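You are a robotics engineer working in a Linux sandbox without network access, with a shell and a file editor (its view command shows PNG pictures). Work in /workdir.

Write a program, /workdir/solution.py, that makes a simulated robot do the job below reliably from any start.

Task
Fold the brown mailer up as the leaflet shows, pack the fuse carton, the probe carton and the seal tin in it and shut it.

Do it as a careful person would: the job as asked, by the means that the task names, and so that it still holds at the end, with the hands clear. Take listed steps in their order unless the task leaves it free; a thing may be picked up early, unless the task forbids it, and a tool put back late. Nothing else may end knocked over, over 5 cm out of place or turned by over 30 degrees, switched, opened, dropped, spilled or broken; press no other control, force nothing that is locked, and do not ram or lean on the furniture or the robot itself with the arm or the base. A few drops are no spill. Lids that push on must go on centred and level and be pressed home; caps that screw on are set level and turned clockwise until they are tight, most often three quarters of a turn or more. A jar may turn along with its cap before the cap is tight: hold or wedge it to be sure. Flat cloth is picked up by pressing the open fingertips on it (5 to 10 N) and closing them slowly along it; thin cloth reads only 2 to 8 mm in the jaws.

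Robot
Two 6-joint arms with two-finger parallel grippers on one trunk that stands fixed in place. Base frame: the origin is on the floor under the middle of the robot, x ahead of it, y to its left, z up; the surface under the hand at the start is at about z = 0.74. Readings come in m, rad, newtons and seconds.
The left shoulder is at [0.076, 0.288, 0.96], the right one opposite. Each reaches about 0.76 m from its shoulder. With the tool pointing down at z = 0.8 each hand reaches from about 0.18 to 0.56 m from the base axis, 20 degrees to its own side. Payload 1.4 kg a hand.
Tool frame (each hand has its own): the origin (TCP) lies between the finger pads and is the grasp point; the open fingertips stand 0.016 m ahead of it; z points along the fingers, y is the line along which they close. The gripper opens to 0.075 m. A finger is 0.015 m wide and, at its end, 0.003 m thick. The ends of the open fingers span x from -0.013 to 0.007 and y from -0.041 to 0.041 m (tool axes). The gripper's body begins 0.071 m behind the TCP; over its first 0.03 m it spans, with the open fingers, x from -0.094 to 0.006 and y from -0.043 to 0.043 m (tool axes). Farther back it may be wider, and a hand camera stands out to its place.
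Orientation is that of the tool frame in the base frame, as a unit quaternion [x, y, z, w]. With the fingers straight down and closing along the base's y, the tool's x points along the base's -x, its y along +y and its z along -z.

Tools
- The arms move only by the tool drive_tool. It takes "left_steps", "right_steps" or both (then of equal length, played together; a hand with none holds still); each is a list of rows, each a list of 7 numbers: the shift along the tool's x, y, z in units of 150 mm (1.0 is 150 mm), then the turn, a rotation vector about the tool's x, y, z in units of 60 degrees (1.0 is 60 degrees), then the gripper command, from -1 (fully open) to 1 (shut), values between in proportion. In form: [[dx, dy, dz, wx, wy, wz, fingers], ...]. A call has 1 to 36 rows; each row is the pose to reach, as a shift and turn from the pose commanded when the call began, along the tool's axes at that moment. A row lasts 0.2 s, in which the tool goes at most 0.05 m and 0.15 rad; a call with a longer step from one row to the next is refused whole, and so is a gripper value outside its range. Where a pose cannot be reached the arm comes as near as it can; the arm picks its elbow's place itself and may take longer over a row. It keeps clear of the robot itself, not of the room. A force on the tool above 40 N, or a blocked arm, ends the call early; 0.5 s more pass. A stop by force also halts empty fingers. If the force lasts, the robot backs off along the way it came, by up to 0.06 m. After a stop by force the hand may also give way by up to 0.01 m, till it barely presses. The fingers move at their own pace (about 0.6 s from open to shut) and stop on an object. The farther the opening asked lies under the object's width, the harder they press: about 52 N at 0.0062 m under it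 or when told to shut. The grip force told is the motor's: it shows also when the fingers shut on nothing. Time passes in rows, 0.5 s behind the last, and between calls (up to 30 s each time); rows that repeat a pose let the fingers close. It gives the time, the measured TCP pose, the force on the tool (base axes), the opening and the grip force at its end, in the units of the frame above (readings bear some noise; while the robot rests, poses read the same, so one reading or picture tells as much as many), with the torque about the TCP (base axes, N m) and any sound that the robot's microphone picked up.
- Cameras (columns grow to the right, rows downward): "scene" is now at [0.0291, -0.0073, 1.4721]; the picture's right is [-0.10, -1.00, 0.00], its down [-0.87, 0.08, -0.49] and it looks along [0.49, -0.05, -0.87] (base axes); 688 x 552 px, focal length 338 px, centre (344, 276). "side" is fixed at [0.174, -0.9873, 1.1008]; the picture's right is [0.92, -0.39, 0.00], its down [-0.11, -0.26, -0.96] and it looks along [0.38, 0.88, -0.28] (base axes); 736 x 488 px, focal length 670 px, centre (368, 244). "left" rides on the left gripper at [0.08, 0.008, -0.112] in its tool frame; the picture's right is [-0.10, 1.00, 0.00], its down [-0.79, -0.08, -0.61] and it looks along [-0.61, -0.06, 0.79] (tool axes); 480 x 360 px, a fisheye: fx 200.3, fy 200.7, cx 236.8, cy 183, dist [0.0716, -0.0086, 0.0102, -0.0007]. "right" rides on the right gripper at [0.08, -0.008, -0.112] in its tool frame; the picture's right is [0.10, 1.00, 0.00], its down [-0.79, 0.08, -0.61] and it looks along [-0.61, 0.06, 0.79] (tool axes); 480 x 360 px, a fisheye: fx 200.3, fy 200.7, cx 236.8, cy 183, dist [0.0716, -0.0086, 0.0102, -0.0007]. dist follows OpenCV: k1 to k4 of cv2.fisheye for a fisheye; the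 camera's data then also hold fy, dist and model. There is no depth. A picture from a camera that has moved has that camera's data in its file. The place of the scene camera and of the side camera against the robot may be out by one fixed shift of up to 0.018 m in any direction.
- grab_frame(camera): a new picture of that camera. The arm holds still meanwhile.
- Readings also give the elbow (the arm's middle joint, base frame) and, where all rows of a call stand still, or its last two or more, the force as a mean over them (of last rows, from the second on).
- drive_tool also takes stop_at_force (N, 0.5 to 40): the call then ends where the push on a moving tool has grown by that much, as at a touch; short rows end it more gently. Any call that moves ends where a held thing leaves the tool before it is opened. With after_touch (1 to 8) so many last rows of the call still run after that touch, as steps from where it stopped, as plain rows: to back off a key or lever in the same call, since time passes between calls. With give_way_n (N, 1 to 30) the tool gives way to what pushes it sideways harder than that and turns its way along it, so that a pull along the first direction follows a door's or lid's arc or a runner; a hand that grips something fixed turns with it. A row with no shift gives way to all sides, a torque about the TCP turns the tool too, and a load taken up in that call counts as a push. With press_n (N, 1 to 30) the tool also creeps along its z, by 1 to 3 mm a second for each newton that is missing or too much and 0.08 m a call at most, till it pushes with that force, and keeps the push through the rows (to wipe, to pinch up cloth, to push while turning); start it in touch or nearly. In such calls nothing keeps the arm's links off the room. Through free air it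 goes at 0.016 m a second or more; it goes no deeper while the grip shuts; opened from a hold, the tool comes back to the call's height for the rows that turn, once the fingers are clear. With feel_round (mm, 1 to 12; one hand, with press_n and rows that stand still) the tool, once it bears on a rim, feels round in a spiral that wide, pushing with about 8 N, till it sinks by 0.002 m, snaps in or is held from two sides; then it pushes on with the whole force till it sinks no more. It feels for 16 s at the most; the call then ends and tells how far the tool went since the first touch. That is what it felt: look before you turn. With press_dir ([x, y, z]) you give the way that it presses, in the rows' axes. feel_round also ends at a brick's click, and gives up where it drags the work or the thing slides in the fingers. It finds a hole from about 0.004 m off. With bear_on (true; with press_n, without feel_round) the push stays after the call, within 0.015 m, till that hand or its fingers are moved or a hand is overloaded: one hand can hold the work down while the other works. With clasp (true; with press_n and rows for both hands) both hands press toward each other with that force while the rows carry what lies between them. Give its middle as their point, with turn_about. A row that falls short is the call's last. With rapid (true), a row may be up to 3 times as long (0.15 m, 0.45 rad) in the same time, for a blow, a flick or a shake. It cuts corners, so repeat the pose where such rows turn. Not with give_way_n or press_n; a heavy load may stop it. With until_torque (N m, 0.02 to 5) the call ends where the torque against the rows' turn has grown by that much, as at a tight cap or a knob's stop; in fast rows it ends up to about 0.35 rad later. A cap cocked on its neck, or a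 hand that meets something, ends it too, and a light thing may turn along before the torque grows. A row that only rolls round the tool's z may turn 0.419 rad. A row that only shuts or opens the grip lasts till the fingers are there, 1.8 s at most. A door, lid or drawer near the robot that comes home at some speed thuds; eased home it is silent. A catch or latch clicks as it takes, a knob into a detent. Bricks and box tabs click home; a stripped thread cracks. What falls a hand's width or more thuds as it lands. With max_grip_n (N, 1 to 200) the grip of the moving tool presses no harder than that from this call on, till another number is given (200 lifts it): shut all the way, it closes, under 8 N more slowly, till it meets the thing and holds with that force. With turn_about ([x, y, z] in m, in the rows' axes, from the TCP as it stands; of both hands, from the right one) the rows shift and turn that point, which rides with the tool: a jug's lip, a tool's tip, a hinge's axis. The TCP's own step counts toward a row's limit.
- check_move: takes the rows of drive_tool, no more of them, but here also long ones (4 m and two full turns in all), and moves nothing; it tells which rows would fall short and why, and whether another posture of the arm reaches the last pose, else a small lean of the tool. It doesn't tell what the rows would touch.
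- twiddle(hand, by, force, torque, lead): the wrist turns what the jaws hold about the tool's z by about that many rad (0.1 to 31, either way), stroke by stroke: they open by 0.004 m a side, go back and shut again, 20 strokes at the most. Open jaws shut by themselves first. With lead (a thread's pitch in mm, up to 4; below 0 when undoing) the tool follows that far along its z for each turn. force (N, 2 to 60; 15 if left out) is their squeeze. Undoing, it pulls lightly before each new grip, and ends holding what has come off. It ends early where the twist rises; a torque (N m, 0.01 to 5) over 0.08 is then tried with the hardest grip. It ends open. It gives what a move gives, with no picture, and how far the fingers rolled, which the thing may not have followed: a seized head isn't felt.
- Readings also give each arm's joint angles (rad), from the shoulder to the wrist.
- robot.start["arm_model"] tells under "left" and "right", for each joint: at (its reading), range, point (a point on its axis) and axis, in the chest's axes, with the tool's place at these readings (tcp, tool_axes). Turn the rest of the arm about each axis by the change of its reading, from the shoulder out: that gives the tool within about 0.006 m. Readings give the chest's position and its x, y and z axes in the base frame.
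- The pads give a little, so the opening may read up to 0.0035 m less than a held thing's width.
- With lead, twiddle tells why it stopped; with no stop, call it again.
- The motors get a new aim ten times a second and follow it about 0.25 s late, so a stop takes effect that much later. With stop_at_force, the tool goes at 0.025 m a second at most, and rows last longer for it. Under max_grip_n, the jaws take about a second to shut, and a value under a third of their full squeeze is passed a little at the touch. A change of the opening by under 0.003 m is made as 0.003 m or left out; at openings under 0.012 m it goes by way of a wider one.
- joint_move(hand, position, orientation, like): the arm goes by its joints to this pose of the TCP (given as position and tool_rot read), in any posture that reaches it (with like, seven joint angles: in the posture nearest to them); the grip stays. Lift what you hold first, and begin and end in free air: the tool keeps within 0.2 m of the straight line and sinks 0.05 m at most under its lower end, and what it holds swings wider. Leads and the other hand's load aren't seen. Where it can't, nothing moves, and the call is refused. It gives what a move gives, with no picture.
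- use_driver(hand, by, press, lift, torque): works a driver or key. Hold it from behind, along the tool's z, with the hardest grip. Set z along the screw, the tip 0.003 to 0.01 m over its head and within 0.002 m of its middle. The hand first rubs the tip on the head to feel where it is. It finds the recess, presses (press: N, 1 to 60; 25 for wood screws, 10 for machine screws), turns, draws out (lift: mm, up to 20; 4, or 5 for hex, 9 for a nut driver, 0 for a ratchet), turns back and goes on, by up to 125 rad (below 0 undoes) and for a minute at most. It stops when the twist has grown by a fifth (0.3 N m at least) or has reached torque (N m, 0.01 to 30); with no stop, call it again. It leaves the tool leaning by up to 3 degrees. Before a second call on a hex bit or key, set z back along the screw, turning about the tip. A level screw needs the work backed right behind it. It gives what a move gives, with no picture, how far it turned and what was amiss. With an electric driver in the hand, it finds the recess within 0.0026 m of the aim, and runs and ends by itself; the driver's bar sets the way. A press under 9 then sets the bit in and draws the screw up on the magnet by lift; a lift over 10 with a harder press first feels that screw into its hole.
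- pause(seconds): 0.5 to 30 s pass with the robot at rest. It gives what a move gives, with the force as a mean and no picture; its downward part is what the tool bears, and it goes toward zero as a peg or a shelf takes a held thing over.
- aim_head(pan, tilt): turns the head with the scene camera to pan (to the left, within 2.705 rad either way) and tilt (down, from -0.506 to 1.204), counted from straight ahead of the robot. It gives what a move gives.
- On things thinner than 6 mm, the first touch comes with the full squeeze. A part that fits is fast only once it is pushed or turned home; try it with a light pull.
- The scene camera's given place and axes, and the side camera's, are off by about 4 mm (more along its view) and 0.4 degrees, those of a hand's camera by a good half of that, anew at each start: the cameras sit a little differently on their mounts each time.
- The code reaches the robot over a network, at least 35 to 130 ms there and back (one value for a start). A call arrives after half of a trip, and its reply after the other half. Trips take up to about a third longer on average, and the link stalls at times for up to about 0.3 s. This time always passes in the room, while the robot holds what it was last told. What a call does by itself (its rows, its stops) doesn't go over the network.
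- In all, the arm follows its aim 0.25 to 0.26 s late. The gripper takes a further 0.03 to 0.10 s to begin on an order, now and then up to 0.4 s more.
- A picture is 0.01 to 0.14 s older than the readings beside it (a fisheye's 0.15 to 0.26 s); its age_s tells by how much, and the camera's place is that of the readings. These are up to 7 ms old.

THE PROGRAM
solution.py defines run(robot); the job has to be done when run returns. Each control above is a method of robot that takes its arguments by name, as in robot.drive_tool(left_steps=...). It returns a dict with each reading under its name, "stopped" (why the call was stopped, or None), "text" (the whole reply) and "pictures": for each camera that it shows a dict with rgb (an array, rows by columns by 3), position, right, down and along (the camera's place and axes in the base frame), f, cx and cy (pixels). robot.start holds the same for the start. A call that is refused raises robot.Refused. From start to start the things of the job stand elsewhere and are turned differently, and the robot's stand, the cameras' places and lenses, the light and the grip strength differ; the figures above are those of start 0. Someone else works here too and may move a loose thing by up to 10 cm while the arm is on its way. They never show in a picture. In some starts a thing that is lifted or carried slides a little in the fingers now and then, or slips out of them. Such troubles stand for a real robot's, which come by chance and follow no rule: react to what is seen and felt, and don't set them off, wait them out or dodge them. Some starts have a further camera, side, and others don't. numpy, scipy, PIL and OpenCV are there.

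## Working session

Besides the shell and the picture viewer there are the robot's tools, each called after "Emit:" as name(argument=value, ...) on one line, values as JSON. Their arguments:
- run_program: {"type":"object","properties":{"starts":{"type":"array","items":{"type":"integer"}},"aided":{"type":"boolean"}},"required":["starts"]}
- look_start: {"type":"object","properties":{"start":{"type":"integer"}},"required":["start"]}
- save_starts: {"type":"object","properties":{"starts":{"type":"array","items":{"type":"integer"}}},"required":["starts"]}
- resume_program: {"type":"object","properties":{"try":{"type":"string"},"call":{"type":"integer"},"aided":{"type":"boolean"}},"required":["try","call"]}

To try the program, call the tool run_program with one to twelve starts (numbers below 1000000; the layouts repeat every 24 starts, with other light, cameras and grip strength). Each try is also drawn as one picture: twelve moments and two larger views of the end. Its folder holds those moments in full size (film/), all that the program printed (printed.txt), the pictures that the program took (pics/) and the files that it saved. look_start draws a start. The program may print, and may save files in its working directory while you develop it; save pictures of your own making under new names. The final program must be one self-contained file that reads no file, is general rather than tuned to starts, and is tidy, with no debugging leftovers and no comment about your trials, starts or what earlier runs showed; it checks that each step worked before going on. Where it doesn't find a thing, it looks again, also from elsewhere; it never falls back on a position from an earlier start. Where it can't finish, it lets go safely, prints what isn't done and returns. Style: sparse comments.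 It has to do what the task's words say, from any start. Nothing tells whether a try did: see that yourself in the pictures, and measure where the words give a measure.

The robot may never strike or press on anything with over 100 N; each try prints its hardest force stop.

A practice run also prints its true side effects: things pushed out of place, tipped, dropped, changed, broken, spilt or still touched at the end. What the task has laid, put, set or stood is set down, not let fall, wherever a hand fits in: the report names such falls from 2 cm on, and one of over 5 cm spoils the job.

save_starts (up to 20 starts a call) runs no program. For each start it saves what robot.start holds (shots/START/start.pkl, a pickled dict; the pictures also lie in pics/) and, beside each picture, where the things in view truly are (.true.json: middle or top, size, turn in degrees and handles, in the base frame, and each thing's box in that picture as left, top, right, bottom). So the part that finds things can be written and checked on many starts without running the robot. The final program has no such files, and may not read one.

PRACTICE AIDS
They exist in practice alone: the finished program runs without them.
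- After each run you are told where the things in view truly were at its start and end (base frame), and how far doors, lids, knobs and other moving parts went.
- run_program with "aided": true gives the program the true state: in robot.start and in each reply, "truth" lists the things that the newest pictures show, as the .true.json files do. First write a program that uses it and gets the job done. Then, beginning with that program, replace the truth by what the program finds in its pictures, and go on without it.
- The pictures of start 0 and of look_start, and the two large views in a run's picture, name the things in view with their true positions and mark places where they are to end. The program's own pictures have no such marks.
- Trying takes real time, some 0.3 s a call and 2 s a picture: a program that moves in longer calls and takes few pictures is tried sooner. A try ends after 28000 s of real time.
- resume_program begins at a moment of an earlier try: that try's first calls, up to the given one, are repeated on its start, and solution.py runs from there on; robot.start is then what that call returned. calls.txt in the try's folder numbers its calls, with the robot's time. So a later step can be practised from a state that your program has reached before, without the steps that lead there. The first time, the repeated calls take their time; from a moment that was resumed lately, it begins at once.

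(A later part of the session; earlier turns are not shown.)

Emit:
run_program(starts=[9,16,20,8,11,23,7,18,13,15,2,4], aided=true)

```text
start 9: the program ran to its end; ended at 1192 s after 627 calls; force stops 0; side effects: none; picture: runs/052_start9/film.png
truly, at the start (base frame, m): brown mailer middle [0.401, 0.232, 0.741], turned -126.0 degrees; fuse carton middle [0.446, 0.515, 0.748], turned 44.0 degrees; brown mailer inside top [0.404, 0.229, 0.743], turned -126.0 degrees; probe carton middle [0.246, 0.407, 0.75], turned 86.0 degrees; seal tin middle [0.457, -0.159, 0.748], turned -41.0 degrees; brown mailer right inner wall middle [0.28, 0.064, 0.741], turned to 0.0 degrees (shut 90.0, open 0.0); brown mailer right wall top middle [0.301, 0.094, 0.741], turned to 0.0 degrees (shut 90.0, open 0.0); brown mailer front wall middle [0.324, 0.288, 0.741], turned to 0.0 degrees (shut 90.0, open 0.0); brown mailer right outer wall middle [0.323, 0.124, 0.741], turned to 0.0 degrees (shut 90.0, open 0.0); brown mailer left front ear middle [0.397, 0.386, 0.741], turned to -0.0 degrees (shut 90.0, open 0.0); brown mailer right back ear middle [0.405, 0.077, 0.741], turned to 0.0 degrees (shut 90.0, open 0.0); brown mailer right front ear middle [0.253, 0.188, 0.741], turned to -0.0 degrees (shut 90.0, open 0.0); brown mailer left outer wall middle [0.479, 0.339, 0.741], turned to 0.0 degrees (shut 90.0, open 0.0); brown mailer right lid wing middle [0.489, 0.029, 0.741], turned to 0.0 degrees (shut 90.0, open 0.0); brown mailer left wall top middle [0.501, 0.369, 0.741], turned to 0.0 degrees (shut 90.0, open 0.0); brown mailer left inner wall middle [0.522, 0.399, 0.741], turned to 0.0 degrees (shut 90.0, open 0.0)
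truly, at the end (base frame, m): brown mailer middle [0.461, -0.034, 0.741], turned -51.0 degrees; fuse carton middle [0.408, 0.549, 0.748], turned 36.0 degrees; brown mailer inside top [0.464, -0.031, 0.743], turned -51.0 degrees; probe carton middle [0.302, 0.484, 0.75], turned 38.0 degrees; seal tin middle [0.339, -0.405, 0.748], turned -63.0 degrees
truly, parts that move: brown mailer right inner wall turns from 90 (shut) to 0 (open) degrees: 0 at the start, -0.8 to 111.5 on the way, 54.1 at the end; brown mailer right wall top turns from 90 (shut) to 0 (open) degrees: 0 at the start, -1.3 to 85.2 on the way, 23.3 at the end; brown mailer front wall turns from 90 (shut) to 0 (open) degrees: 0 at the start, 0 to 121.6 on the way, 60.1 at the end; brown mailer right outer wall turns from 90 (shut) to 0 (open) degrees: 0 at the start, 0 to 92.6 on the way, 50 at the end; brown mailer left front ear turns from 90 (shut) to 0 (open) degrees: -0 at the start, -0 to 142.6 on the way, 67 at the end; brown mailer right back ear turns from 90 (shut) to 0 (open) degrees: 0 at the start, -5.6 to 138.2 on the way, 80.5 at the end; brown mailer right front ear turns from 90 (shut) to 0 (open) degrees: -0 at the start, -0 to 159.4 on the way, 93.8 at the end; brown mailer left outer wall turns from 90 (shut) to 0 (open) degrees: 0 at the start, 0 to 1.9 on the way, 0 at the end

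start 16: the program ran to its end; ended at 1144 s after 616 calls; force stops 2, the hardest at 40 N; side effects: none; picture: runs/052_start16/film.png
truly, at the start (base frame, m): brown mailer middle [0.573, 0.111, 0.741], turned 76.0 degrees; fuse carton middle [0.421, 0.519, 0.748], turned 156.0 degrees; brown mailer inside top [0.569, 0.112, 0.743], turned 76.0 degrees; probe carton middle [0.295, 0.364, 0.75], turned -131.0 degrees; seal tin middle [0.283, -0.132, 0.748], turned -11.0 degrees; brown mailer left lid wing middle [0.362, 0.046, 0.741], turned to 0.0 degrees (shut 90.0, open 0.0); brown mailer tuck flap middle [0.301, 0.177, 0.741], turned to -0.0 degrees (shut 90.0, open 0.0); brown mailer right lid wing middle [0.415, 0.265, 0.741], turned to 0.0 degrees (shut 90.0, open 0.0); brown mailer left back ear middle [0.453, 0.014, 0.741], turned to 0.0 degrees (shut 90.0, open 0.0); brown mailer lid middle [0.389, 0.155, 0.741], turned to -0.0 degrees (shut 90.0, open 0.0); brown mailer back wall middle [0.48, 0.133, 0.741], turned to -0.0 degrees (shut 90.0, open 0.0); brown mailer right back ear middle [0.51, 0.252, 0.741], turned to 0.0 degrees (shut 90.0, open 0.0); brown mailer left wall top middle [0.533, -0.054, 0.741], turned to 0.0 degrees (shut 90.0, open 0.0); brown mailer left inner wall middle [0.524, -0.09, 0.741], turned to 0.0 degrees (shut 90.0, open 0.0); brown mailer left outer wall middle [0.542, -0.018, 0.741], turned to 0.0 degrees (shut 90.0, open 0.0); brown mailer right outer wall middle [0.604, 0.239, 0.741], turned to 0.0 degrees (shut 90.0, open 0.0)
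truly, at the end (base frame, m): brown mailer middle [0.453, -0.024, 0.741], turned -53.0 degrees; fuse carton middle [0.421, 0.519, 0.748], turned 156.0 degrees; brown mailer inside top [0.457, -0.021, 0.743], turned -53.0 degrees; probe carton middle [0.321, 0.393, 0.75], turned -161.0 degrees; seal tin middle [0.348, -0.404, 0.748], turned -93.0 degrees
truly, parts that move: brown mailer left lid wing turns from 90 (shut) to 0 (open) degrees: 0 at the start, 0 to 0 on the way, 0 at the end; brown mailer tuck flap turns from 90 (shut) to 0 (open) degrees: -0 at the start, -0 to 45.3 on the way, 17.8 at the end; brown mailer right lid wing turns from 90 (shut) to 0 (open) degrees: 0 at the start, -1.8 to 0.1 on the way, -1.4 at the end; brown mailer left back ear turns from 90 (shut) to 0 (open) degrees: 0 at the start, -1.1 to 141.7 on the way, 78.5 at the end; brown mailer lid turns from 90 (shut) to 0 (open) degrees: -0 at the start, -0.6 to 11.5 on the way, 0.1 at the end; brown mailer back wall turns from 90 (shut) to 0 (open) degrees: -0 at the start, -0 to 137 on the way, 72.1 at the end; brown mailer right back ear turns from 90 (shut) to 0 (open) degrees: 0 at the start, -4.7 to 140 on the way, 81.4 at the end; brown mailer left wall top turns from 90 (shut) to 0 (open) degrees: 0 at the start, -0.1 to 0.1 on the way, -0.1 at the end

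start 20: the program ran to its end; ended at 887 s after 475 calls; force stops 0; side effects: none; picture: runs/052_start20/film.png
truly, at the start (base frame, m): brown mailer middle [0.504, 0.062, 0.741], turned 139.0 degrees; fuse carton middle [0.356, 0.361, 0.748], turned -115.0 degrees; brown mailer inside top [0.501, 0.059, 0.743], turned 139.0 degrees; probe carton middle [0.655, 0.267, 0.75], turned -76.0 degrees; seal tin middle [0.575, -0.431, 0.748], turned 88.0 degrees; brown mailer right lid wing middle [0.294, -0.008, 0.741], turned to 0.0 degrees (shut 90.0, open 0.0); brown mailer tuck flap middle [0.32, -0.149, 0.741], turned to -0.0 degrees (shut 90.0, open 0.0); brown mailer lid middle [0.38, -0.081, 0.741], turned to -0.0 degrees (shut 90.0, open 0.0); brown mailer right back ear middle [0.35, 0.071, 0.741], turned to 0.0 degrees (shut 90.0, open 0.0); brown mailer back wall middle [0.441, -0.01, 0.741], turned to -0.0 degrees (shut 90.0, open 0.0); brown mailer left lid wing middle [0.464, -0.155, 0.741], turned to 0.0 degrees (shut 90.0, open 0.0); brown mailer right outer wall middle [0.404, 0.149, 0.741], turned to 0.0 degrees (shut 90.0, open 0.0); brown mailer right wall top middle [0.376, 0.173, 0.741], turned to 0.0 degrees (shut 90.0, open 0.0); brown mailer right inner wall middle [0.348, 0.197, 0.741], turned to 0.0 degrees (shut 90.0, open 0.0); brown mailer left back ear middle [0.535, -0.09, 0.741], turned to 0.0 degrees (shut 90.0, open 0.0); brown mailer left outer wall middle [0.604, -0.025, 0.741], turned to 0.0 degrees (shut 90.0, open 0.0)
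truly, at the end (base frame, m): brown mailer middle [0.45, -0.018, 0.741], turned -71.0 degrees; fuse carton middle [0.359, 0.385, 0.748], turned -163.0 degrees; brown mailer inside top [0.453, -0.017, 0.743], turned -71.0 degrees; probe carton middle [0.655, 0.267, 0.75], turned -76.0 degrees; seal tin middle [0.575, -0.431, 0.748], turned 88.0 degrees; brown mailer left inner wall middle [0.384, 0.178, 0.741], turned to 0.0 degrees (shut 90.0, open 0.0)
truly, parts that move: brown mailer right lid wing turns from 90 (shut) to 0 (open) degrees: 0 at the start, -2.7 to 0 on the way, -2.7 at the end; brown mailer tuck flap turns from 90 (shut) to 0 (open) degrees: -0 at the start, -0 to 44 on the way, 17.4 at the end; brown mailer lid turns from 90 (shut) to 0 (open) degrees: -0 at the start, -0.8 to 14 on the way, -0.5 at the end; brown mailer right back ear turns from 90 (shut) to 0 (open) degrees: 0 at the start, -8.7 to 140.7 on the way, 81.9 at the end; brown mailer back wall turns from 90 (shut) to 0 (open) degrees: -0 at the start, -0 to 139.2 on the way, 76.6 at the end; brown mailer left lid wing turns from 90 (shut) to 0 (open) degrees: 0 at the start, 0 to 0 on the way, 0 at the end; brown mailer right outer wall turns from 90 (shut) to 0 (open) degrees: 0 at the start, -0.2 to 92.4 on the way, 50.9 at the end; brown mailer right wall top turns from 90 (shut) to 0 (open) degrees: 0 at the start, 0 to 77.1 on the way, 41.3 at the end

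start 8: the program ran to its end; ended at 1329 s after 718 calls; force stops 0; side effects: none; picture: runs/052_start8/film.png
truly, at the start (base frame, m): brown mailer middle [0.282, -0.017, 0.741], turned -88.0 degrees; fuse carton middle [0.285, 0.321, 0.748], turned 32.0 degrees; brown mailer inside top [0.286, -0.017, 0.743], turned -88.0 degrees; probe carton middle [0.457, 0.304, 0.75], turned 3.0 degrees; seal tin middle [0.26, -0.413, 0.748], turned 148.0 degrees; brown mailer front wall middle [0.187, -0.02, 0.741], turned to 0.0 degrees (shut 90.0, open 0.0); brown mailer right outer wall middle [0.287, -0.149, 0.741], turned to 0.0 degrees (shut 90.0, open 0.0); brown mailer right front ear middle [0.193, -0.143, 0.741], turned to -0.0 degrees (shut 90.0, open 0.0); brown mailer back wall middle [0.378, -0.013, 0.741], turned to -0.0 degrees (shut 90.0, open 0.0); brown mailer right wall top middle [0.288, -0.186, 0.741], turned to 0.0 degrees (shut 90.0, open 0.0); brown mailer right back ear middle [0.381, -0.136, 0.741], turned to 0.0 degrees (shut 90.0, open 0.0); brown mailer left outer wall middle [0.277, 0.116, 0.741], turned to 0.0 degrees (shut 90.0, open 0.0); brown mailer left wall top middle [0.276, 0.153, 0.741], turned to 0.0 degrees (shut 90.0, open 0.0); brown mailer left front ear middle [0.183, 0.102, 0.741], turned to -0.0 degrees (shut 90.0, open 0.0); brown mailer left inner wall middle [0.274, 0.19, 0.741], turned to 0.0 degrees (shut 90.0, open 0.0); brown mailer right inner wall middle [0.29, -0.223, 0.741], turned to 0.0 degrees (shut 90.0, open 0.0)
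truly, at the end (base frame, m): brown mailer middle [0.38, 0.005, 0.741], turned -89.0 degrees; fuse carton middle [0.383, 0.009, 0.751], turned -6.0 degrees; brown mailer inside top [0.384, 0.005, 0.743], turned -89.0 degrees; probe carton middle [0.379, 0.058, 0.753], turned -3.0 degrees; seal tin middle [0.401, -0.042, 0.751], turned -121.0 degrees
truly, parts that move: brown mailer front wall turns from 90 (shut) to 0 (open) degrees: 0 at the start, 0 to 119.9 on the way, 89.5 at the end; brown mailer right outer wall turns from 90 (shut) to 0 (open) degrees: 0 at the start, 0 to 90.6 on the way, 89.6 at the end; brown mailer right front ear turns from 90 (shut) to 0 (open) degrees: -0 at the start, -0 to 143.7 on the way, 89.5 at the end; brown mailer back wall turns from 90 (shut) to 0 (open) degrees: -0 at the start, -0 to 139.2 on the way, 90.9 at the end; brown mailer right wall top turns from 90 (shut) to 0 (open) degrees: 0 at the start, 0 to 99.4 on the way, 88.2 at the end; brown mailer right back ear turns from 90 (shut) to 0 (open) degrees: 0 at the start, -8.9 to 137.2 on the way, 89.6 at the end; brown mailer left outer wall turns from 90 (shut) to 0 (open) degrees: 0 at the start, 0 to 90.4 on the way, 89.6 at the end; brown mailer left wall top turns from 90 (shut) to 0 (open) degrees: 0 at the start, 0 to 99.6 on the way, 90.3 at the end

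start 11: the program ran to its end; ended at 1234 s after 678 calls; force stops 3, the hardest at 46 N; side effects: none; picture: runs/052_start11/film.png
truly, at the start (base frame, m): brown mailer middle [0.398, -0.08, 0.741], turned -75.0 degrees; fuse carton middle [0.554, 0.248, 0.748], turned 60.0 degrees; brown mailer inside top [0.402, -0.079, 0.743], turned -75.0 degrees; probe carton middle [0.395, 0.305, 0.75], turned -78.0 degrees; seal tin middle [0.338, -0.312, 0.748], turned -7.0 degrees; brown mailer front wall middle [0.306, -0.105, 0.741], turned to 0.0 degrees (shut 90.0, open 0.0); brown mailer right front ear middle [0.34, -0.223, 0.741], turned to -0.0 degrees (shut 90.0, open 0.0); brown mailer left inner wall middle [0.343, 0.12, 0.741], turned to 0.0 degrees (shut 90.0, open 0.0); brown mailer left wall top middle [0.353, 0.084, 0.741], turned to 0.0 degrees (shut 90.0, open 0.0); brown mailer right outer wall middle [0.433, -0.207, 0.741], turned to 0.0 degrees (shut 90.0, open 0.0); brown mailer left front ear middle [0.275, 0.013, 0.741], turned to -0.0 degrees (shut 90.0, open 0.0); brown mailer left outer wall middle [0.363, 0.048, 0.741], turned to 0.0 degrees (shut 90.0, open 0.0); brown mailer right wall top middle [0.443, -0.243, 0.741], turned to 0.0 degrees (shut 90.0, open 0.0); brown mailer back wall middle [0.49, -0.054, 0.741], turned to -0.0 degrees (shut 90.0, open 0.0); brown mailer right inner wall middle [0.453, -0.279, 0.741], turned to 0.0 degrees (shut 90.0, open 0.0); brown mailer left back ear middle [0.456, 0.064, 0.741], turned to 0.0 degrees (shut 90.0, open 0.0)
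truly, at the end (base frame, m): brown mailer middle [0.501, -0.014, 0.741], turned -91.0 degrees; fuse carton middle [0.325, 0.488, 0.748], turned 35.0 degrees; brown mailer inside top [0.505, -0.015, 0.743], turned -91.0 degrees; probe carton middle [0.322, 0.389, 0.75], turned -162.0 degrees; seal tin middle [0.335, -0.402, 0.748], turned -28.0 degrees
truly, parts that move: brown mailer front wall turns from 90 (shut) to 0 (open) degrees: 0 at the start, 0 to 117.2 on the way, 86.7 at the end; brown mailer right front ear turns from 90 (shut) to 0 (open) degrees: -0 at the start, -0 to 172 on the way, 137.8 at the end; brown mailer left inner wall turns from 90 (shut) to 0 (open) degrees: 0 at the start, 0 to 154.2 on the way, 108.6 at the end; brown mailer left wall top turns from 90 (shut) to 0 (open) degrees: 0 at the start, -10.7 to 59.6 on the way, 11.4 at the end; brown mailer right outer wall turns from 90 (shut) to 0 (open) degrees: 0 at the start, 0 to 92.1 on the way, 89.6 at the end; brown mailer left front ear turns from 90 (shut) to 0 (open) degrees: -0 at the start, -0 to 143.8 on the way, 81.4 at the end; brown mailer left outer wall turns from 90 (shut) to 0 (open) degrees: 0 at the start, -0.1 to 90.9 on the way, 14.8 at the end; brown mailer right wall top turns from 90 (shut) to 0 (open) degrees: 0 at the start, -17.5 to 85.1 on the way, 83.5 at the end

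start 23: the program ran to its end; ended at 1112 s after 589 calls; force stops 4, the hardest at 161 N; side effects: none; picture: runs/052_start23/film.png
truly, at the start (base frame, m): brown mailer middle [0.431, 0.051, 0.741], turned 2.0 degrees; fuse carton middle [0.232, 0.382, 0.748], turned 14.0 degrees; brown mailer inside top [0.431, 0.055, 0.743], turned 2.0 degrees; probe carton middle [0.26, 0.316, 0.75], turned -177.0 degrees; seal tin middle [0.248, -0.416, 0.748], turned -86.0 degrees; brown mailer left front ear middle [0.311, -0.047, 0.741], turned to -0.0 degrees (shut 90.0, open 0.0); brown mailer left lid wing middle [0.313, 0.237, 0.741], turned to 0.0 degrees (shut 90.0, open 0.0); brown mailer left back ear middle [0.305, 0.141, 0.741], turned to 0.0 degrees (shut 90.0, open 0.0); brown mailer left wall top middle [0.261, 0.046, 0.741], turned to 0.0 degrees (shut 90.0, open 0.0); brown mailer left inner wall middle [0.224, 0.045, 0.741], turned to 0.0 degrees (shut 90.0, open 0.0); brown mailer left outer wall middle [0.298, 0.047, 0.741], turned to 0.0 degrees (shut 90.0, open 0.0); brown mailer lid middle [0.425, 0.24, 0.741], turned to -0.0 degrees (shut 90.0, open 0.0); brown mailer front wall middle [0.433, -0.045, 0.741], turned to 0.0 degrees (shut 90.0, open 0.0); brown mailer back wall middle [0.428, 0.146, 0.741], turned to -0.0 degrees (shut 90.0, open 0.0); brown mailer tuck flap middle [0.423, 0.33, 0.741], turned to -0.0 degrees (shut 90.0, open 0.0); brown mailer right lid wing middle [0.538, 0.244, 0.741], turned to 0.0 degrees (shut 90.0, open 0.0)
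truly, at the end (base frame, m): brown mailer middle [0.455, 0.008, 0.742], turned -75.0 degrees; fuse carton middle [0.306, 0.445, 0.748], turned 32.0 degrees; brown mailer inside top [0.459, 0.009, 0.743], turned -75.0 degrees; probe carton middle [0.427, 0.461, 0.75], turned -156.0 degrees; seal tin middle [0.248, -0.416, 0.748], turned -86.0 degrees; brown mailer left inner wall middle [0.401, 0.207, 0.742], turned to 0.0 degrees (shut 90.0, open 0.0)
truly, parts that move: brown mailer left front ear turns from 90 (shut) to 0 (open) degrees: -0 at the start, -0 to 142.4 on the way, 49.1 at the end; brown mailer left lid wing turns from 90 (shut) to 0 (open) degrees: 0 at the start, 0 to 0 on the way, 0 at the end; brown mailer left back ear turns from 90 (shut) to 0 (open) degrees: 0 at the start, -1.1 to 137.2 on the way, 71 at the end; brown mailer left wall top turns from 90 (shut) to 0 (open) degrees: 0 at the start, -0.1 to 0.1 on the way, 0.1 at the end; brown mailer left inner wall turns from 90 (shut) to 0 (open) degrees: 0 at the start, 0 to 0.1 on the way, 0 at the end; brown mailer left outer wall turns from 90 (shut) to 0 (open) degrees: 0 at the start, 0 to 0.8 on the way, -0 at the end; brown mailer lid turns from 90 (shut) to 0 (open) degrees: -0 at the start, -1.1 to 11.9 on the way, -0 at the end; brown mailer front wall turns from 90 (shut) to 0 (open) degrees: 0 at the start, 0 to 120.5 on the way, 68.3 at the end

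start 7: the program ran to its end; ended at 1295 s after 657 calls; force stops 1, the hardest at 43 N; side effects: none; picture: runs/052_start7/film.png
truly, at the start (base frame, m): brown mailer middle [0.367, 0.039, 0.741], turned 37.0 degrees; fuse carton middle [0.343, 0.433, 0.748], turned -144.0 degrees; brown mailer inside top [0.365, 0.042, 0.743], turned 37.0 degrees; probe carton middle [0.42, 0.349, 0.75], turned 92.0 degrees; seal tin middle [0.328, -0.216, 0.748], turned 68.0 degrees; brown mailer right lid wing middle [0.344, 0.259, 0.741], turned to 0.0 degrees (shut 90.0, open 0.0); brown mailer left outer wall middle [0.261, -0.04, 0.741], turned to 0.0 degrees (shut 90.0, open 0.0); brown mailer left back ear middle [0.213, 0.041, 0.741], turned to 0.0 degrees (shut 90.0, open 0.0); brown mailer left wall top middle [0.231, -0.062, 0.741], turned to 0.0 degrees (shut 90.0, open 0.0); brown mailer lid middle [0.254, 0.191, 0.741], turned to -0.0 degrees (shut 90.0, open 0.0); brown mailer tuck flap middle [0.2, 0.263, 0.741], turned to -0.0 degrees (shut 90.0, open 0.0); brown mailer left inner wall middle [0.202, -0.084, 0.741], turned to 0.0 degrees (shut 90.0, open 0.0); brown mailer back wall middle [0.31, 0.116, 0.741], turned to -0.0 degrees (shut 90.0, open 0.0); brown mailer right back ear middle [0.409, 0.188, 0.741], turned to 0.0 degrees (shut 90.0, open 0.0); brown mailer left front ear middle [0.325, -0.11, 0.741], turned to -0.0 degrees (shut 90.0, open 0.0); brown mailer front wall middle [0.424, -0.037, 0.741], turned to 0.0 degrees (shut 90.0, open 0.0)
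truly, at the end (base frame, m): brown mailer middle [0.454, -0.038, 0.741], turned -54.0 degrees; fuse carton middle [0.32, 0.462, 0.748], turned -147.0 degrees; brown mailer inside top [0.457, -0.036, 0.743], turned -54.0 degrees; probe carton middle [0.442, 0.501, 0.75], turned 29.0 degrees; seal tin middle [0.338, -0.415, 0.748], turned 46.0 degrees
truly, parts that move: brown mailer right lid wing turns from 90 (shut) to 0 (open) degrees: 0 at the start, -3 to 0.1 on the way, -3 at the end; brown mailer left outer wall turns from 90 (shut) to 0 (open) degrees: 0 at the start, 0 to 0.5 on the way, 0 at the end; brown mailer left back ear turns from 90 (shut) to 0 (open) degrees: 0 at the start, -1.2 to 139.4 on the way, 67.8 at the end; brown mailer left wall top turns from 90 (shut) to 0 (open) degrees: 0 at the start, -0.1 to 0.2 on the way, -0.1 at the end; brown mailer lid turns from 90 (shut) to 0 (open) degrees: -0 at the start, -0.7 to 13.1 on the way, -0.3 at the end; brown mailer tuck flap turns from 90 (shut) to 0 (open) degrees: -0 at the start, -0 to 46.8 on the way, 19.2 at the end; brown mailer left inner wall turns from 90 (shut) to 0 (open) degrees: 0 at the start, 0 to 0.1 on the way, 0.1 at the end; brown mailer back wall turns from 90 (shut) to 0 (open) degrees: -0 at the start, -0 to 138.1 on the way, 67.7 at the end

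start 18: the program ran to its end; ended at 807 s after 416 calls; force stops 0; side effects: none; picture: runs/052_start18/film.png
truly, at the start (base frame, m): brown mailer middle [0.391, 0.224, 0.741], turned -150.0 degrees; fuse carton middle [0.268, 0.389, 0.748], turned -55.0 degrees; brown mailer inside top [0.393, 0.22, 0.743], turned -150.0 degrees; probe carton middle [0.345, 0.532, 0.75], turned 27.0 degrees; seal tin middle [0.313, -0.204, 0.748], turned -101.0 degrees; brown mailer right back ear middle [0.333, 0.08, 0.741], turned to 0.0 degrees (shut 90.0, open 0.0); brown mailer right inner wall middle [0.213, 0.119, 0.741], turned to 0.0 degrees (shut 90.0, open 0.0); brown mailer right wall top middle [0.245, 0.138, 0.741], turned to 0.0 degrees (shut 90.0, open 0.0); brown mailer right lid wing middle [0.39, 0.003, 0.741], turned to 0.0 degrees (shut 90.0, open 0.0); brown mailer right outer wall middle [0.277, 0.157, 0.741], turned to 0.0 degrees (shut 90.0, open 0.0); brown mailer right front ear middle [0.238, 0.243, 0.741], turned to -0.0 degrees (shut 90.0, open 0.0); brown mailer front wall middle [0.343, 0.306, 0.741], turned to 0.0 degrees (shut 90.0, open 0.0); brown mailer back wall middle [0.44, 0.141, 0.741], turned to -0.0 degrees (shut 90.0, open 0.0); brown mailer lid middle [0.487, 0.06, 0.741], turned to -0.0 degrees (shut 90.0, open 0.0); brown mailer left front ear middle [0.449, 0.367, 0.741], turned to -0.0 degrees (shut 90.0, open 0.0); brown mailer tuck flap middle [0.533, -0.018, 0.741], turned to -0.0 degrees (shut 90.0, open 0.0)
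truly, at the end (base frame, m): brown mailer middle [0.452, 0.01, 0.741], turned -89.0 degrees; fuse carton middle [0.344, 0.427, 0.748], turned -154.0 degrees; brown mailer inside top [0.456, 0.01, 0.743], turned -89.0 degrees; probe carton middle [0.345, 0.532, 0.75], turned 27.0 degrees; seal tin middle [0.357, -0.407, 0.748], turned -163.0 degrees
truly, parts that move: brown mailer right back ear turns from 90 (shut) to 0 (open) degrees: 0 at the start, -7.6 to 141.5 on the way, 82.6 at the end; brown mailer right inner wall turns from 90 (shut) to 0 (open) degrees: 0 at the start, -0.9 to 14.9 on the way, -0.3 at the end; brown mailer right wall top turns from 90 (shut) to 0 (open) degrees: 0 at the start, 0 to 22.6 on the way, 5.9 at the end; brown mailer right lid wing turns from 90 (shut) to 0 (open) degrees: 0 at the start, 0 to 0.1 on the way, 0.1 at the end; brown mailer right outer wall turns from 90 (shut) to 0 (open) degrees: 0 at the start, 0 to 5 on the way, 0.2 at the end; brown mailer right front ear turns from 90 (shut) to 0 (open) degrees: -0 at the start, -0 to 146.9 on the way, 85.7 at the end; brown mailer front wall turns from 90 (shut) to 0 (open) degrees: 0 at the start, 0 to 120.9 on the way, 63.5 at the end; brown mailer back wall turns from 90 (shut) to 0 (open) degrees: -0 at the start, -0 to 138.6 on the way, 73.4 at the end

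start 13: the program ran to its end; ended at 237 s after 143 calls; force stops 0; side effects: none; picture: runs/052_start13/film.png
truly, at the start (base frame, m): brown mailer middle [0.486, 0.099, 0.741], turned 144.0 degrees; fuse carton middle [0.412, 0.351, 0.748], turned -171.0 degrees; brown mailer inside top [0.483, 0.096, 0.743], turned 144.0 degrees; probe carton middle [0.362, 0.468, 0.75], turned 24.0 degrees; seal tin middle [0.219, -0.217, 0.748], turned 145.0 degrees; brown mailer right lid wing middle [0.282, 0.013, 0.741], turned to 0.0 degrees (shut 90.0, open 0.0); brown mailer lid middle [0.373, -0.053, 0.741], turned to -0.0 degrees (shut 90.0, open 0.0); brown mailer tuck flap middle [0.319, -0.126, 0.741], turned to -0.0 degrees (shut 90.0, open 0.0); brown mailer right back ear middle [0.331, 0.096, 0.741], turned to 0.0 degrees (shut 90.0, open 0.0); brown mailer back wall middle [0.429, 0.022, 0.741], turned to -0.0 degrees (shut 90.0, open 0.0); brown mailer right inner wall middle [0.319, 0.222, 0.741], turned to 0.0 degrees (shut 90.0, open 0.0); brown mailer right wall top middle [0.349, 0.2, 0.741], turned to 0.0 degrees (shut 90.0, open 0.0); brown mailer right outer wall middle [0.379, 0.178, 0.741], turned to 0.0 degrees (shut 90.0, open 0.0); brown mailer left lid wing middle [0.463, -0.12, 0.741], turned to 0.0 degrees (shut 90.0, open 0.0); brown mailer right front ear middle [0.443, 0.248, 0.741], turned to -0.0 degrees (shut 90.0, open 0.0); brown mailer left back ear middle [0.528, -0.049, 0.741], turned to 0.0 degrees (shut 90.0, open 0.0)
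truly, at the end (base frame, m): brown mailer middle [0.486, 0.099, 0.741], turned 144.0 degrees; fuse carton middle [0.412, 0.351, 0.748], turned -171.0 degrees; brown mailer inside top [0.483, 0.096, 0.743], turned 144.0 degrees; probe carton middle [0.362, 0.468, 0.75], turned 24.0 degrees; seal tin middle [0.203, -0.211, 0.748], turned 148.0 degrees; brown mailer right inner wall middle [0.319, 0.222, 0.741], turned to 0.0 degrees (shut 90.0, open 0.0); brown mailer right wall top middle [0.349, 0.2, 0.741], turned to 0.0 degrees (shut 90.0, open 0.0); brown mailer right front ear middle [0.443, 0.248, 0.741], turned to -0.0 degrees (shut 90.0, open 0.0)
truly, parts that move: brown mailer right lid wing turns from 90 (shut) to 0 (open) degrees: 0 at the start, 0 to 0 on the way, 0 at the end; brown mailer lid turns from 90 (shut) to 0 (open) degrees: -0 at the start, -0 to -0 on the way, -0 at the end; brown mailer tuck flap turns from 90 (shut) to 0 (open) degrees: -0 at the start, -0 to -0 on the way, -0 at the end; brown mailer right back ear turns from 90 (shut) to 0 (open) degrees: 0 at the start, 0 to 0 on the way, 0 at the end; brown mailer back wall turns from 90 (shut) to 0 (open) degrees: -0 at the start, -0 to -0 on the way, -0 at the end; brown mailer right inner wall turns from 90 (shut) to 0 (open) degrees: 0 at the start, 0 to 0 on the way, 0 at the end; brown mailer right wall top turns from 90 (shut) to 0 (open) degrees: 0 at the start, 0 to 0 on the way, 0 at the end; brown mailer right outer wall turns from 90 (shut) to 0 (open) degrees: 0 at the start, 0 to 0 on the way, 0 at the end

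start 15: the program ran to its end; ended at 187 s after 106 calls; force stops 0; side effects: none; picture: runs/052_start15/film.png
truly, at the start (base frame, m): brown mailer middle [0.393, 0.013, 0.741], turned -17.0 degrees; fuse carton middle [0.236, 0.221, 0.748], turned -16.0 degrees; brown mailer inside top [0.394, 0.017, 0.743], turned -17.0 degrees; probe carton middle [0.251, 0.372, 0.75], turned -53.0 degrees; seal tin middle [0.33, -0.198, 0.748], turned 59.0 degrees; brown mailer front wall middle [0.366, -0.078, 0.741], turned to 0.0 degrees (shut 90.0, open 0.0); brown mailer left front ear middle [0.249, -0.043, 0.741], turned to -0.0 degrees (shut 90.0, open 0.0); brown mailer left lid wing middle [0.339, 0.227, 0.741], turned to 0.0 degrees (shut 90.0, open 0.0); brown mailer tuck flap middle [0.472, 0.281, 0.741], turned to -0.0 degrees (shut 90.0, open 0.0); brown mailer left outer wall middle [0.266, 0.051, 0.741], turned to 0.0 degrees (shut 90.0, open 0.0); brown mailer lid middle [0.447, 0.195, 0.741], turned to -0.0 degrees (shut 90.0, open 0.0); brown mailer right front ear middle [0.483, -0.112, 0.741], turned to -0.0 degrees (shut 90.0, open 0.0); brown mailer left wall top middle [0.23, 0.061, 0.741], turned to 0.0 degrees (shut 90.0, open 0.0); brown mailer left back ear middle [0.302, 0.138, 0.741], turned to 0.0 degrees (shut 90.0, open 0.0); brown mailer left inner wall middle [0.195, 0.072, 0.741], turned to 0.0 degrees (shut 90.0, open 0.0); brown mailer right outer wall middle [0.52, -0.025, 0.741], turned to 0.0 degrees (shut 90.0, open 0.0)
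truly, at the end (base frame, m): brown mailer middle [0.393, 0.013, 0.741], turned -17.0 degrees; fuse carton middle [0.19, 0.194, 0.748], turned -65.0 degrees; brown mailer inside top [0.394, 0.017, 0.743], turned -17.0 degrees; probe carton middle [0.251, 0.372, 0.75], turned -53.0 degrees; seal tin middle [0.33, -0.198, 0.748], turned 59.0 degrees; brown mailer left lid wing middle [0.339, 0.227, 0.741], turned to 0.0 degrees (shut 90.0, open 0.0); brown mailer tuck flap middle [0.472, 0.281, 0.741], turned to -0.0 degrees (shut 90.0, open 0.0)
truly, parts that move: brown mailer front wall turns from 90 (shut) to 0 (open) degrees: 0 at the start, 0 to 0 on the way, 0 at the end; brown mailer left front ear turns from 90 (shut) to 0 (open) degrees: -0 at the start, -0 to -0 on the way, -0 at the end; brown mailer left lid wing turns from 90 (shut) to 0 (open) degrees: 0 at the start, 0 to 0 on the way, 0 at the end; brown mailer tuck flap turns from 90 (shut) to 0 (open) degrees: -0 at the start, -0 to -0 on the way, -0 at the end; brown mailer left outer wall turns from 90 (shut) to 0 (open) degrees: 0 at the start, 0 to 0 on the way, 0 at the end; brown mailer lid turns from 90 (shut) to 0 (open) degrees: -0 at the start, -0 to -0 on the way, -0 at the end; brown mailer right front ear turns from 90 (shut) to 0 (open) degrees: -0 at the start, -0 to -0 on the way, -0 at the end; brown mailer left wall top turns from 90 (shut) to 0 (open) degrees: 0 at the start, 0 to 0 on the way, 0 at the end

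start 2: the program ran to its end; ended at 1376 s after 728 calls; force stops 0; side effects: none; picture: runs/052_start2/film.png
truly, at the start (base frame, m): brown mailer middle [0.345, 0.052, 0.741], turned -113.0 degrees; fuse carton middle [0.29, 0.382, 0.748], turned 177.0 degrees; brown mailer inside top [0.348, 0.051, 0.743], turned -113.0 degrees; probe carton middle [0.638, 0.242, 0.75], turned 138.0 degrees; seal tin middle [0.507, -0.222, 0.748], turned 138.0 degrees; brown mailer left front ear middle [0.307, 0.202, 0.741], turned to -0.0 degrees (shut 90.0, open 0.0); brown mailer left outer wall middle [0.398, 0.174, 0.741], turned to 0.0 degrees (shut 90.0, open 0.0); brown mailer left wall top middle [0.412, 0.208, 0.741], turned to 0.0 degrees (shut 90.0, open 0.0); brown mailer left inner wall middle [0.427, 0.242, 0.741], turned to 0.0 degrees (shut 90.0, open 0.0); brown mailer right outer wall middle [0.292, -0.069, 0.741], turned to 0.0 degrees (shut 90.0, open 0.0); brown mailer right wall top middle [0.277, -0.104, 0.741], turned to 0.0 degrees (shut 90.0, open 0.0); brown mailer right front ear middle [0.21, -0.023, 0.741], turned to -0.0 degrees (shut 90.0, open 0.0); brown mailer right inner wall middle [0.262, -0.137, 0.741], turned to 0.0 degrees (shut 90.0, open 0.0); brown mailer front wall middle [0.257, 0.09, 0.741], turned to 0.0 degrees (shut 90.0, open 0.0); brown mailer right back ear middle [0.382, -0.098, 0.741], turned to 0.0 degrees (shut 90.0, open 0.0); brown mailer left back ear middle [0.48, 0.127, 0.741], turned to 0.0 degrees (shut 90.0, open 0.0)
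truly, at the end (base frame, m): brown mailer middle [0.401, -0.005, 0.741], turned -91.0 degrees; fuse carton middle [0.402, -0.003, 0.751], turned -179.0 degrees; brown mailer inside top [0.405, -0.006, 0.743], turned -91.0 degrees; probe carton middle [0.403, 0.047, 0.753], turned 174.0 degrees; seal tin middle [0.422, -0.053, 0.751], turned -156.0 degrees
truly, parts that move: brown mailer left front ear turns from 90 (shut) to 0 (open) degrees: -0 at the start, -0 to 142.1 on the way, 89.5 at the end; brown mailer left outer wall turns from 90 (shut) to 0 (open) degrees: 0 at the start, 0 to 90.4 on the way, 89.6 at the end; brown mailer left wall top turns from 90 (shut) to 0 (open) degrees: 0 at the start, -0.1 to 99.4 on the way, 89.7 at the end; brown mailer left inner wall turns from 90 (shut) to 0 (open) degrees: 0 at the start, -0.8 to 106 on the way, 89.7 at the end; brown mailer right outer wall turns from 90 (shut) to 0 (open) degrees: 0 at the start, 0 to 91.8 on the way, 89.6 at the end; brown mailer right wall top turns from 90 (shut) to 0 (open) degrees: 0 at the start, 0 to 97.2 on the way, 89.5 at the end; brown mailer right front ear turns from 90 (shut) to 0 (open) degrees: -0 at the start, -0 to 141.9 on the way, 89.5 at the end; brown mailer right inner wall turns from 90 (shut) to 0 (open) degrees: 0 at the start, 0 to 108.1 on the way, 89.9 at the end

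start 4: the program ran to its end; ended at 1282 s after 670 calls; force stops 0; side effects: none; picture: runs/052_start4/film.png
truly, at the start (base frame, m): brown mailer middle [0.468, 0.086, 0.741], turned -168.0 degrees; fuse carton middle [0.368, 0.311, 0.748], turned 111.0 degrees; brown mailer inside top [0.469, 0.082, 0.743], turned -168.0 degrees; probe carton middle [0.265, 0.3, 0.75], turned -173.0 degrees; seal tin middle [0.284, -0.147, 0.748], turned 82.0 degrees; brown mailer right inner wall middle [0.266, 0.043, 0.741], turned to 0.0 degrees (shut 90.0, open 0.0); brown mailer right wall top middle [0.302, 0.051, 0.741], turned to 0.0 degrees (shut 90.0, open 0.0); brown mailer right back ear middle [0.368, -0.031, 0.741], turned to 0.0 degrees (shut 90.0, open 0.0); brown mailer right outer wall middle [0.339, 0.059, 0.741], turned to 0.0 degrees (shut 90.0, open 0.0); brown mailer right front ear middle [0.329, 0.153, 0.741], turned to -0.0 degrees (shut 90.0, open 0.0); brown mailer right lid wing middle [0.398, -0.123, 0.741], turned to 0.0 degrees (shut 90.0, open 0.0); brown mailer front wall middle [0.448, 0.179, 0.741], turned to 0.0 degrees (shut 90.0, open 0.0); brown mailer back wall middle [0.488, -0.007, 0.741], turned to -0.0 degrees (shut 90.0, open 0.0); brown mailer lid middle [0.508, -0.099, 0.741], turned to -0.0 degrees (shut 90.0, open 0.0); brown mailer left front ear middle [0.569, 0.204, 0.741], turned to -0.0 degrees (shut 90.0, open 0.0); brown mailer tuck flap middle [0.526, -0.187, 0.741], turned to -0.0 degrees (shut 90.0, open 0.0)
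truly, at the end (base frame, m): brown mailer middle [0.391, -0.003, 0.741], turned -91.0 degrees; fuse carton middle [0.393, -0.001, 0.751], turned -1.0 degrees; brown mailer inside top [0.395, -0.003, 0.743], turned -91.0 degrees; probe carton middle [0.391, 0.05, 0.753], turned 174.0 degrees; seal tin middle [0.323, -0.397, 0.748], turned -98.0 degrees
truly, parts that move: brown mailer right inner wall turns from 90 (shut) to 0 (open) degrees: 0 at the start, 0 to 110.6 on the way, 89.7 at the end; brown mailer right wall top turns from 90 (shut) to 0 (open) degrees: 0 at the start, 0 to 98.6 on the way, 89.7 at the end; brown mailer right back ear turns from 90 (shut) to 0 (open) degrees: 0 at the start, -8.4 to 138.1 on the way, 89.5 at the end; brown mailer right outer wall turns from 90 (shut) to 0 (open) degrees: 0 at the start, 0 to 91.8 on the way, 89.6 at the end; brown mailer right front ear turns from 90 (shut) to 0 (open) degrees: -0 at the start, -0 to 142.3 on the way, 89.5 at the end; brown mailer right lid wing turns from 90 (shut) to 0 (open) degrees: 0 at the start, 0 to 0.1 on the way, 0 at the end; brown mailer front wall turns from 90 (shut) to 0 (open) degrees: 0 at the start, 0 to 120.7 on the way, 90 at the end; brown mailer back wall turns from 90 (shut) to 0 (open) degrees: -0 at the start, -0 to 139 on the way, 89.4 at the end
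```

```bash
cd /workdir; for s in 9 16 20 8 11 23 7 18 13 15 2 4; do echo "## $s: $(grep '^==' runs/052_start$s/out.txt | grep -v checkpoint | tail -1 | cut -c1-120)"; grep "^Trying\|   !\[" runs/052_start$s/out.txt | grep -v "heard: a click\|heard:.*click" | cut -c1-150 | head -8; done
```

```text
## 9: == FAILED the right side Failed('could not roll the right side in')
   ![437] stopped in row 4 (right hand): the held thing left the tool; the commanded pose is now the measured one
   ![493] stopped in row 13 (right hand): the arm was blocked (hand on something outside); the commanded pose is now the measured one
   ![501] stopped in row 9 (right hand): the arm was blocked (hand on something outside); the commanded pose is now the measured one
Trying to move the mailer: no place on the card suits the fingers.
Trying to move the mailer: no place on the card suits the fingers.
Trying to roll the right side in: could not move the mailer.
## 16: == FAILED the right side Failed('could not roll the right side in')
   ![84] left hand out of reach, approached as far as the arm can: row 29 (row 29: the arm would meet the robot's body; short by 0.004 m and 0.017 rad
   ![102] stopped in row 8 (right hand): the force on the tool passed its limit at 40 N (the readings are from after the stop); the commanded pose is 
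   ![492] stopped in row 3 (right hand): the force on the tool passed its limit at 40 N (the readings are from after the stop); the commanded pose is 
Trying to roll the right side in: the wall stuck.
Trying to move the mailer: no place on the card suits the fingers.
Trying to move the mailer: no place on the card suits the fingers.
Trying to roll the right side in: could not move the mailer.
## 20: == FAILED the right side Failed('could not roll the right side in')
   ![361] stopped in row 4 (right hand): the held thing left the tool; the commanded pose is now the measured one
Trying to move the mailer: no place on the card suits the fingers.
Trying to move the mailer: no place on the card suits the fingers.
Trying to move the mailer: no place on the card suits the fingers.
Trying to move the mailer: no place on the card suits the fingers.
Trying to move the mailer: no place on the card suits the fingers.
Trying to move the mailer: no place on the card suits the fingers.
Trying to move the mailer: no place on the card suits the fingers.
## 8: == DONE 12 shutting the lid real 1704
   ![85] stopped in row 20 (right hand): the arm was blocked; the commanded pose is now the measured one
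## 11: == FAILED the left side Failed('could not roll the left side in')
   ![90] stopped in row 3 (left hand): the force on the tool passed its limit at 40 N (the readings are from after the stop); the commanded pose is no
   ![582] stopped in row 8 (left hand): the force on the tool passed its limit at 42 N (the readings are from after the stop); the commanded pose is n
Trying to move the mailer: no place on the card suits the fingers.
Trying to move the mailer: no place on the card suits the fingers.
Trying to move the mailer: no place on the card suits the fingers.
Trying to move the mailer: no place on the card suits the fingers.
Trying to move the mailer: no place on the card suits the fingers.
Trying to move the mailer: no place on the card suits the fingers.
## 23: == FAILED the right side Failed('could not roll the right side in')
   ![105] stopped in row 13 (left hand): the force on the tool passed its limit at 40 N (the readings are from after the stop); the commanded pose is 
   ![123] stopped in row 19 (right hand): the force on the tool passed its limit at 47 N (the readings are from after the stop); the commanded pose is
   ![495] stopped in row 13 (right hand): the force on the tool passed its limit at 161 N (the readings are from after the stop); the commanded pose i
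   ![576] stopped in row 3 (right hand): the force on the tool passed its limit at 42 N (the readings are from after the stop); the commanded pose is 
Trying to roll the right side in: the wall stuck.
## 7: == FAILED the right side Failed('could not roll the right side in')
Trying to move the mailer: a place is out of the right arm's reach.
   ![498] stopped in row 2 (right hand): the force on the tool passed its limit at 43 N (the readings are from after the stop); the commanded pose is 
   ![504] stopped in row 9 (right hand): the arm was blocked (hand on something outside); the commanded pose is now the measured one
   ![518] the left forearm leant on something, up to 4 N
Trying to move the mailer: no place on the card suits the fingers.
Trying to roll the right side in: could not move the mailer.
## 18: == FAILED the right side Failed('could not start the right side')
## 13: == FAILED making room Failed('could not set the seal tin aside')
   ![45] right hand out of reach, approached as far as the arm can: row 1 (row 1: the arm would meet the robot's body; short by 0.008 m and 0.017 rad)
Trying to set the seal tin aside: the seal tin is not in the jaws.
   ![61] right hand out of reach, approached as far as the arm can: row 1 (row 1: the arm would meet the robot's body; short by 0.008 m and 0.017 rad)
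   ![63] right hand out of reach, approached as far as the arm can: row 1 (row 1: the arm would meet the robot's body; short by 0.006 m and 0.0 rad)
   ![65] right hand out of reach, approached as far as the arm can: row 1 (row 1: the arm would meet the robot's body; short by 0.007 m and 0.017 rad)
   ![67] right hand out of reach, approached as far as the arm can: row 1 (row 1: the arm would meet the robot's body; short by 0.007 m and 0.017 rad)
Trying to set the seal tin aside: the seal tin is not in the jaws.
   ![81] right hand out of reach, approached as far as the arm can: row 1 (row 1: the arm would meet the robot's body; short by 0.009 m and 0.017 rad)
## 15: == FAILED making room Failed('could not set the fuse carton aside')
Trying to set the fuse carton aside: the fuse carton is not in the jaws.
Trying to set the fuse carton aside: the fuse carton is not in the jaws.
   ![70] left hand out of reach, approached as far as the arm can: row 16 (row 16: the arm would meet the robot's body; short by 0.006 m and 0.035 rad
Trying to set the fuse carton aside: the fuse carton is not in the jaws.
   ![87] left hand out of reach, approached as far as the arm can: row 16 (row 16: the arm would meet the robot's body; short by 0.006 m and 0.035 rad
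   ![89] left hand out of reach, approached as far as the arm can: row 1 (row 1: the arm would meet the robot's body; short by 0.005 m and 0.017 rad)
   ![91] left hand out of reach, approached as far as the arm can: row 1 (row 1: the arm would meet the robot's body; short by 0.003 m and 0.017 rad)
Trying to set the fuse carton aside: the left arm finds no free way.
## 2: == DONE 12 shutting the lid real 1773
   ![491] left hand out of reach, approached as far as the arm can: row 1 (row 1: the arm can't take that pose from this posture; short by 0.0 m and 0
Trying to pack the fuse carton: the fuse carton is not in the jaws.
## 4: == FAILED packing Failed('could not pack the seal tin')
```

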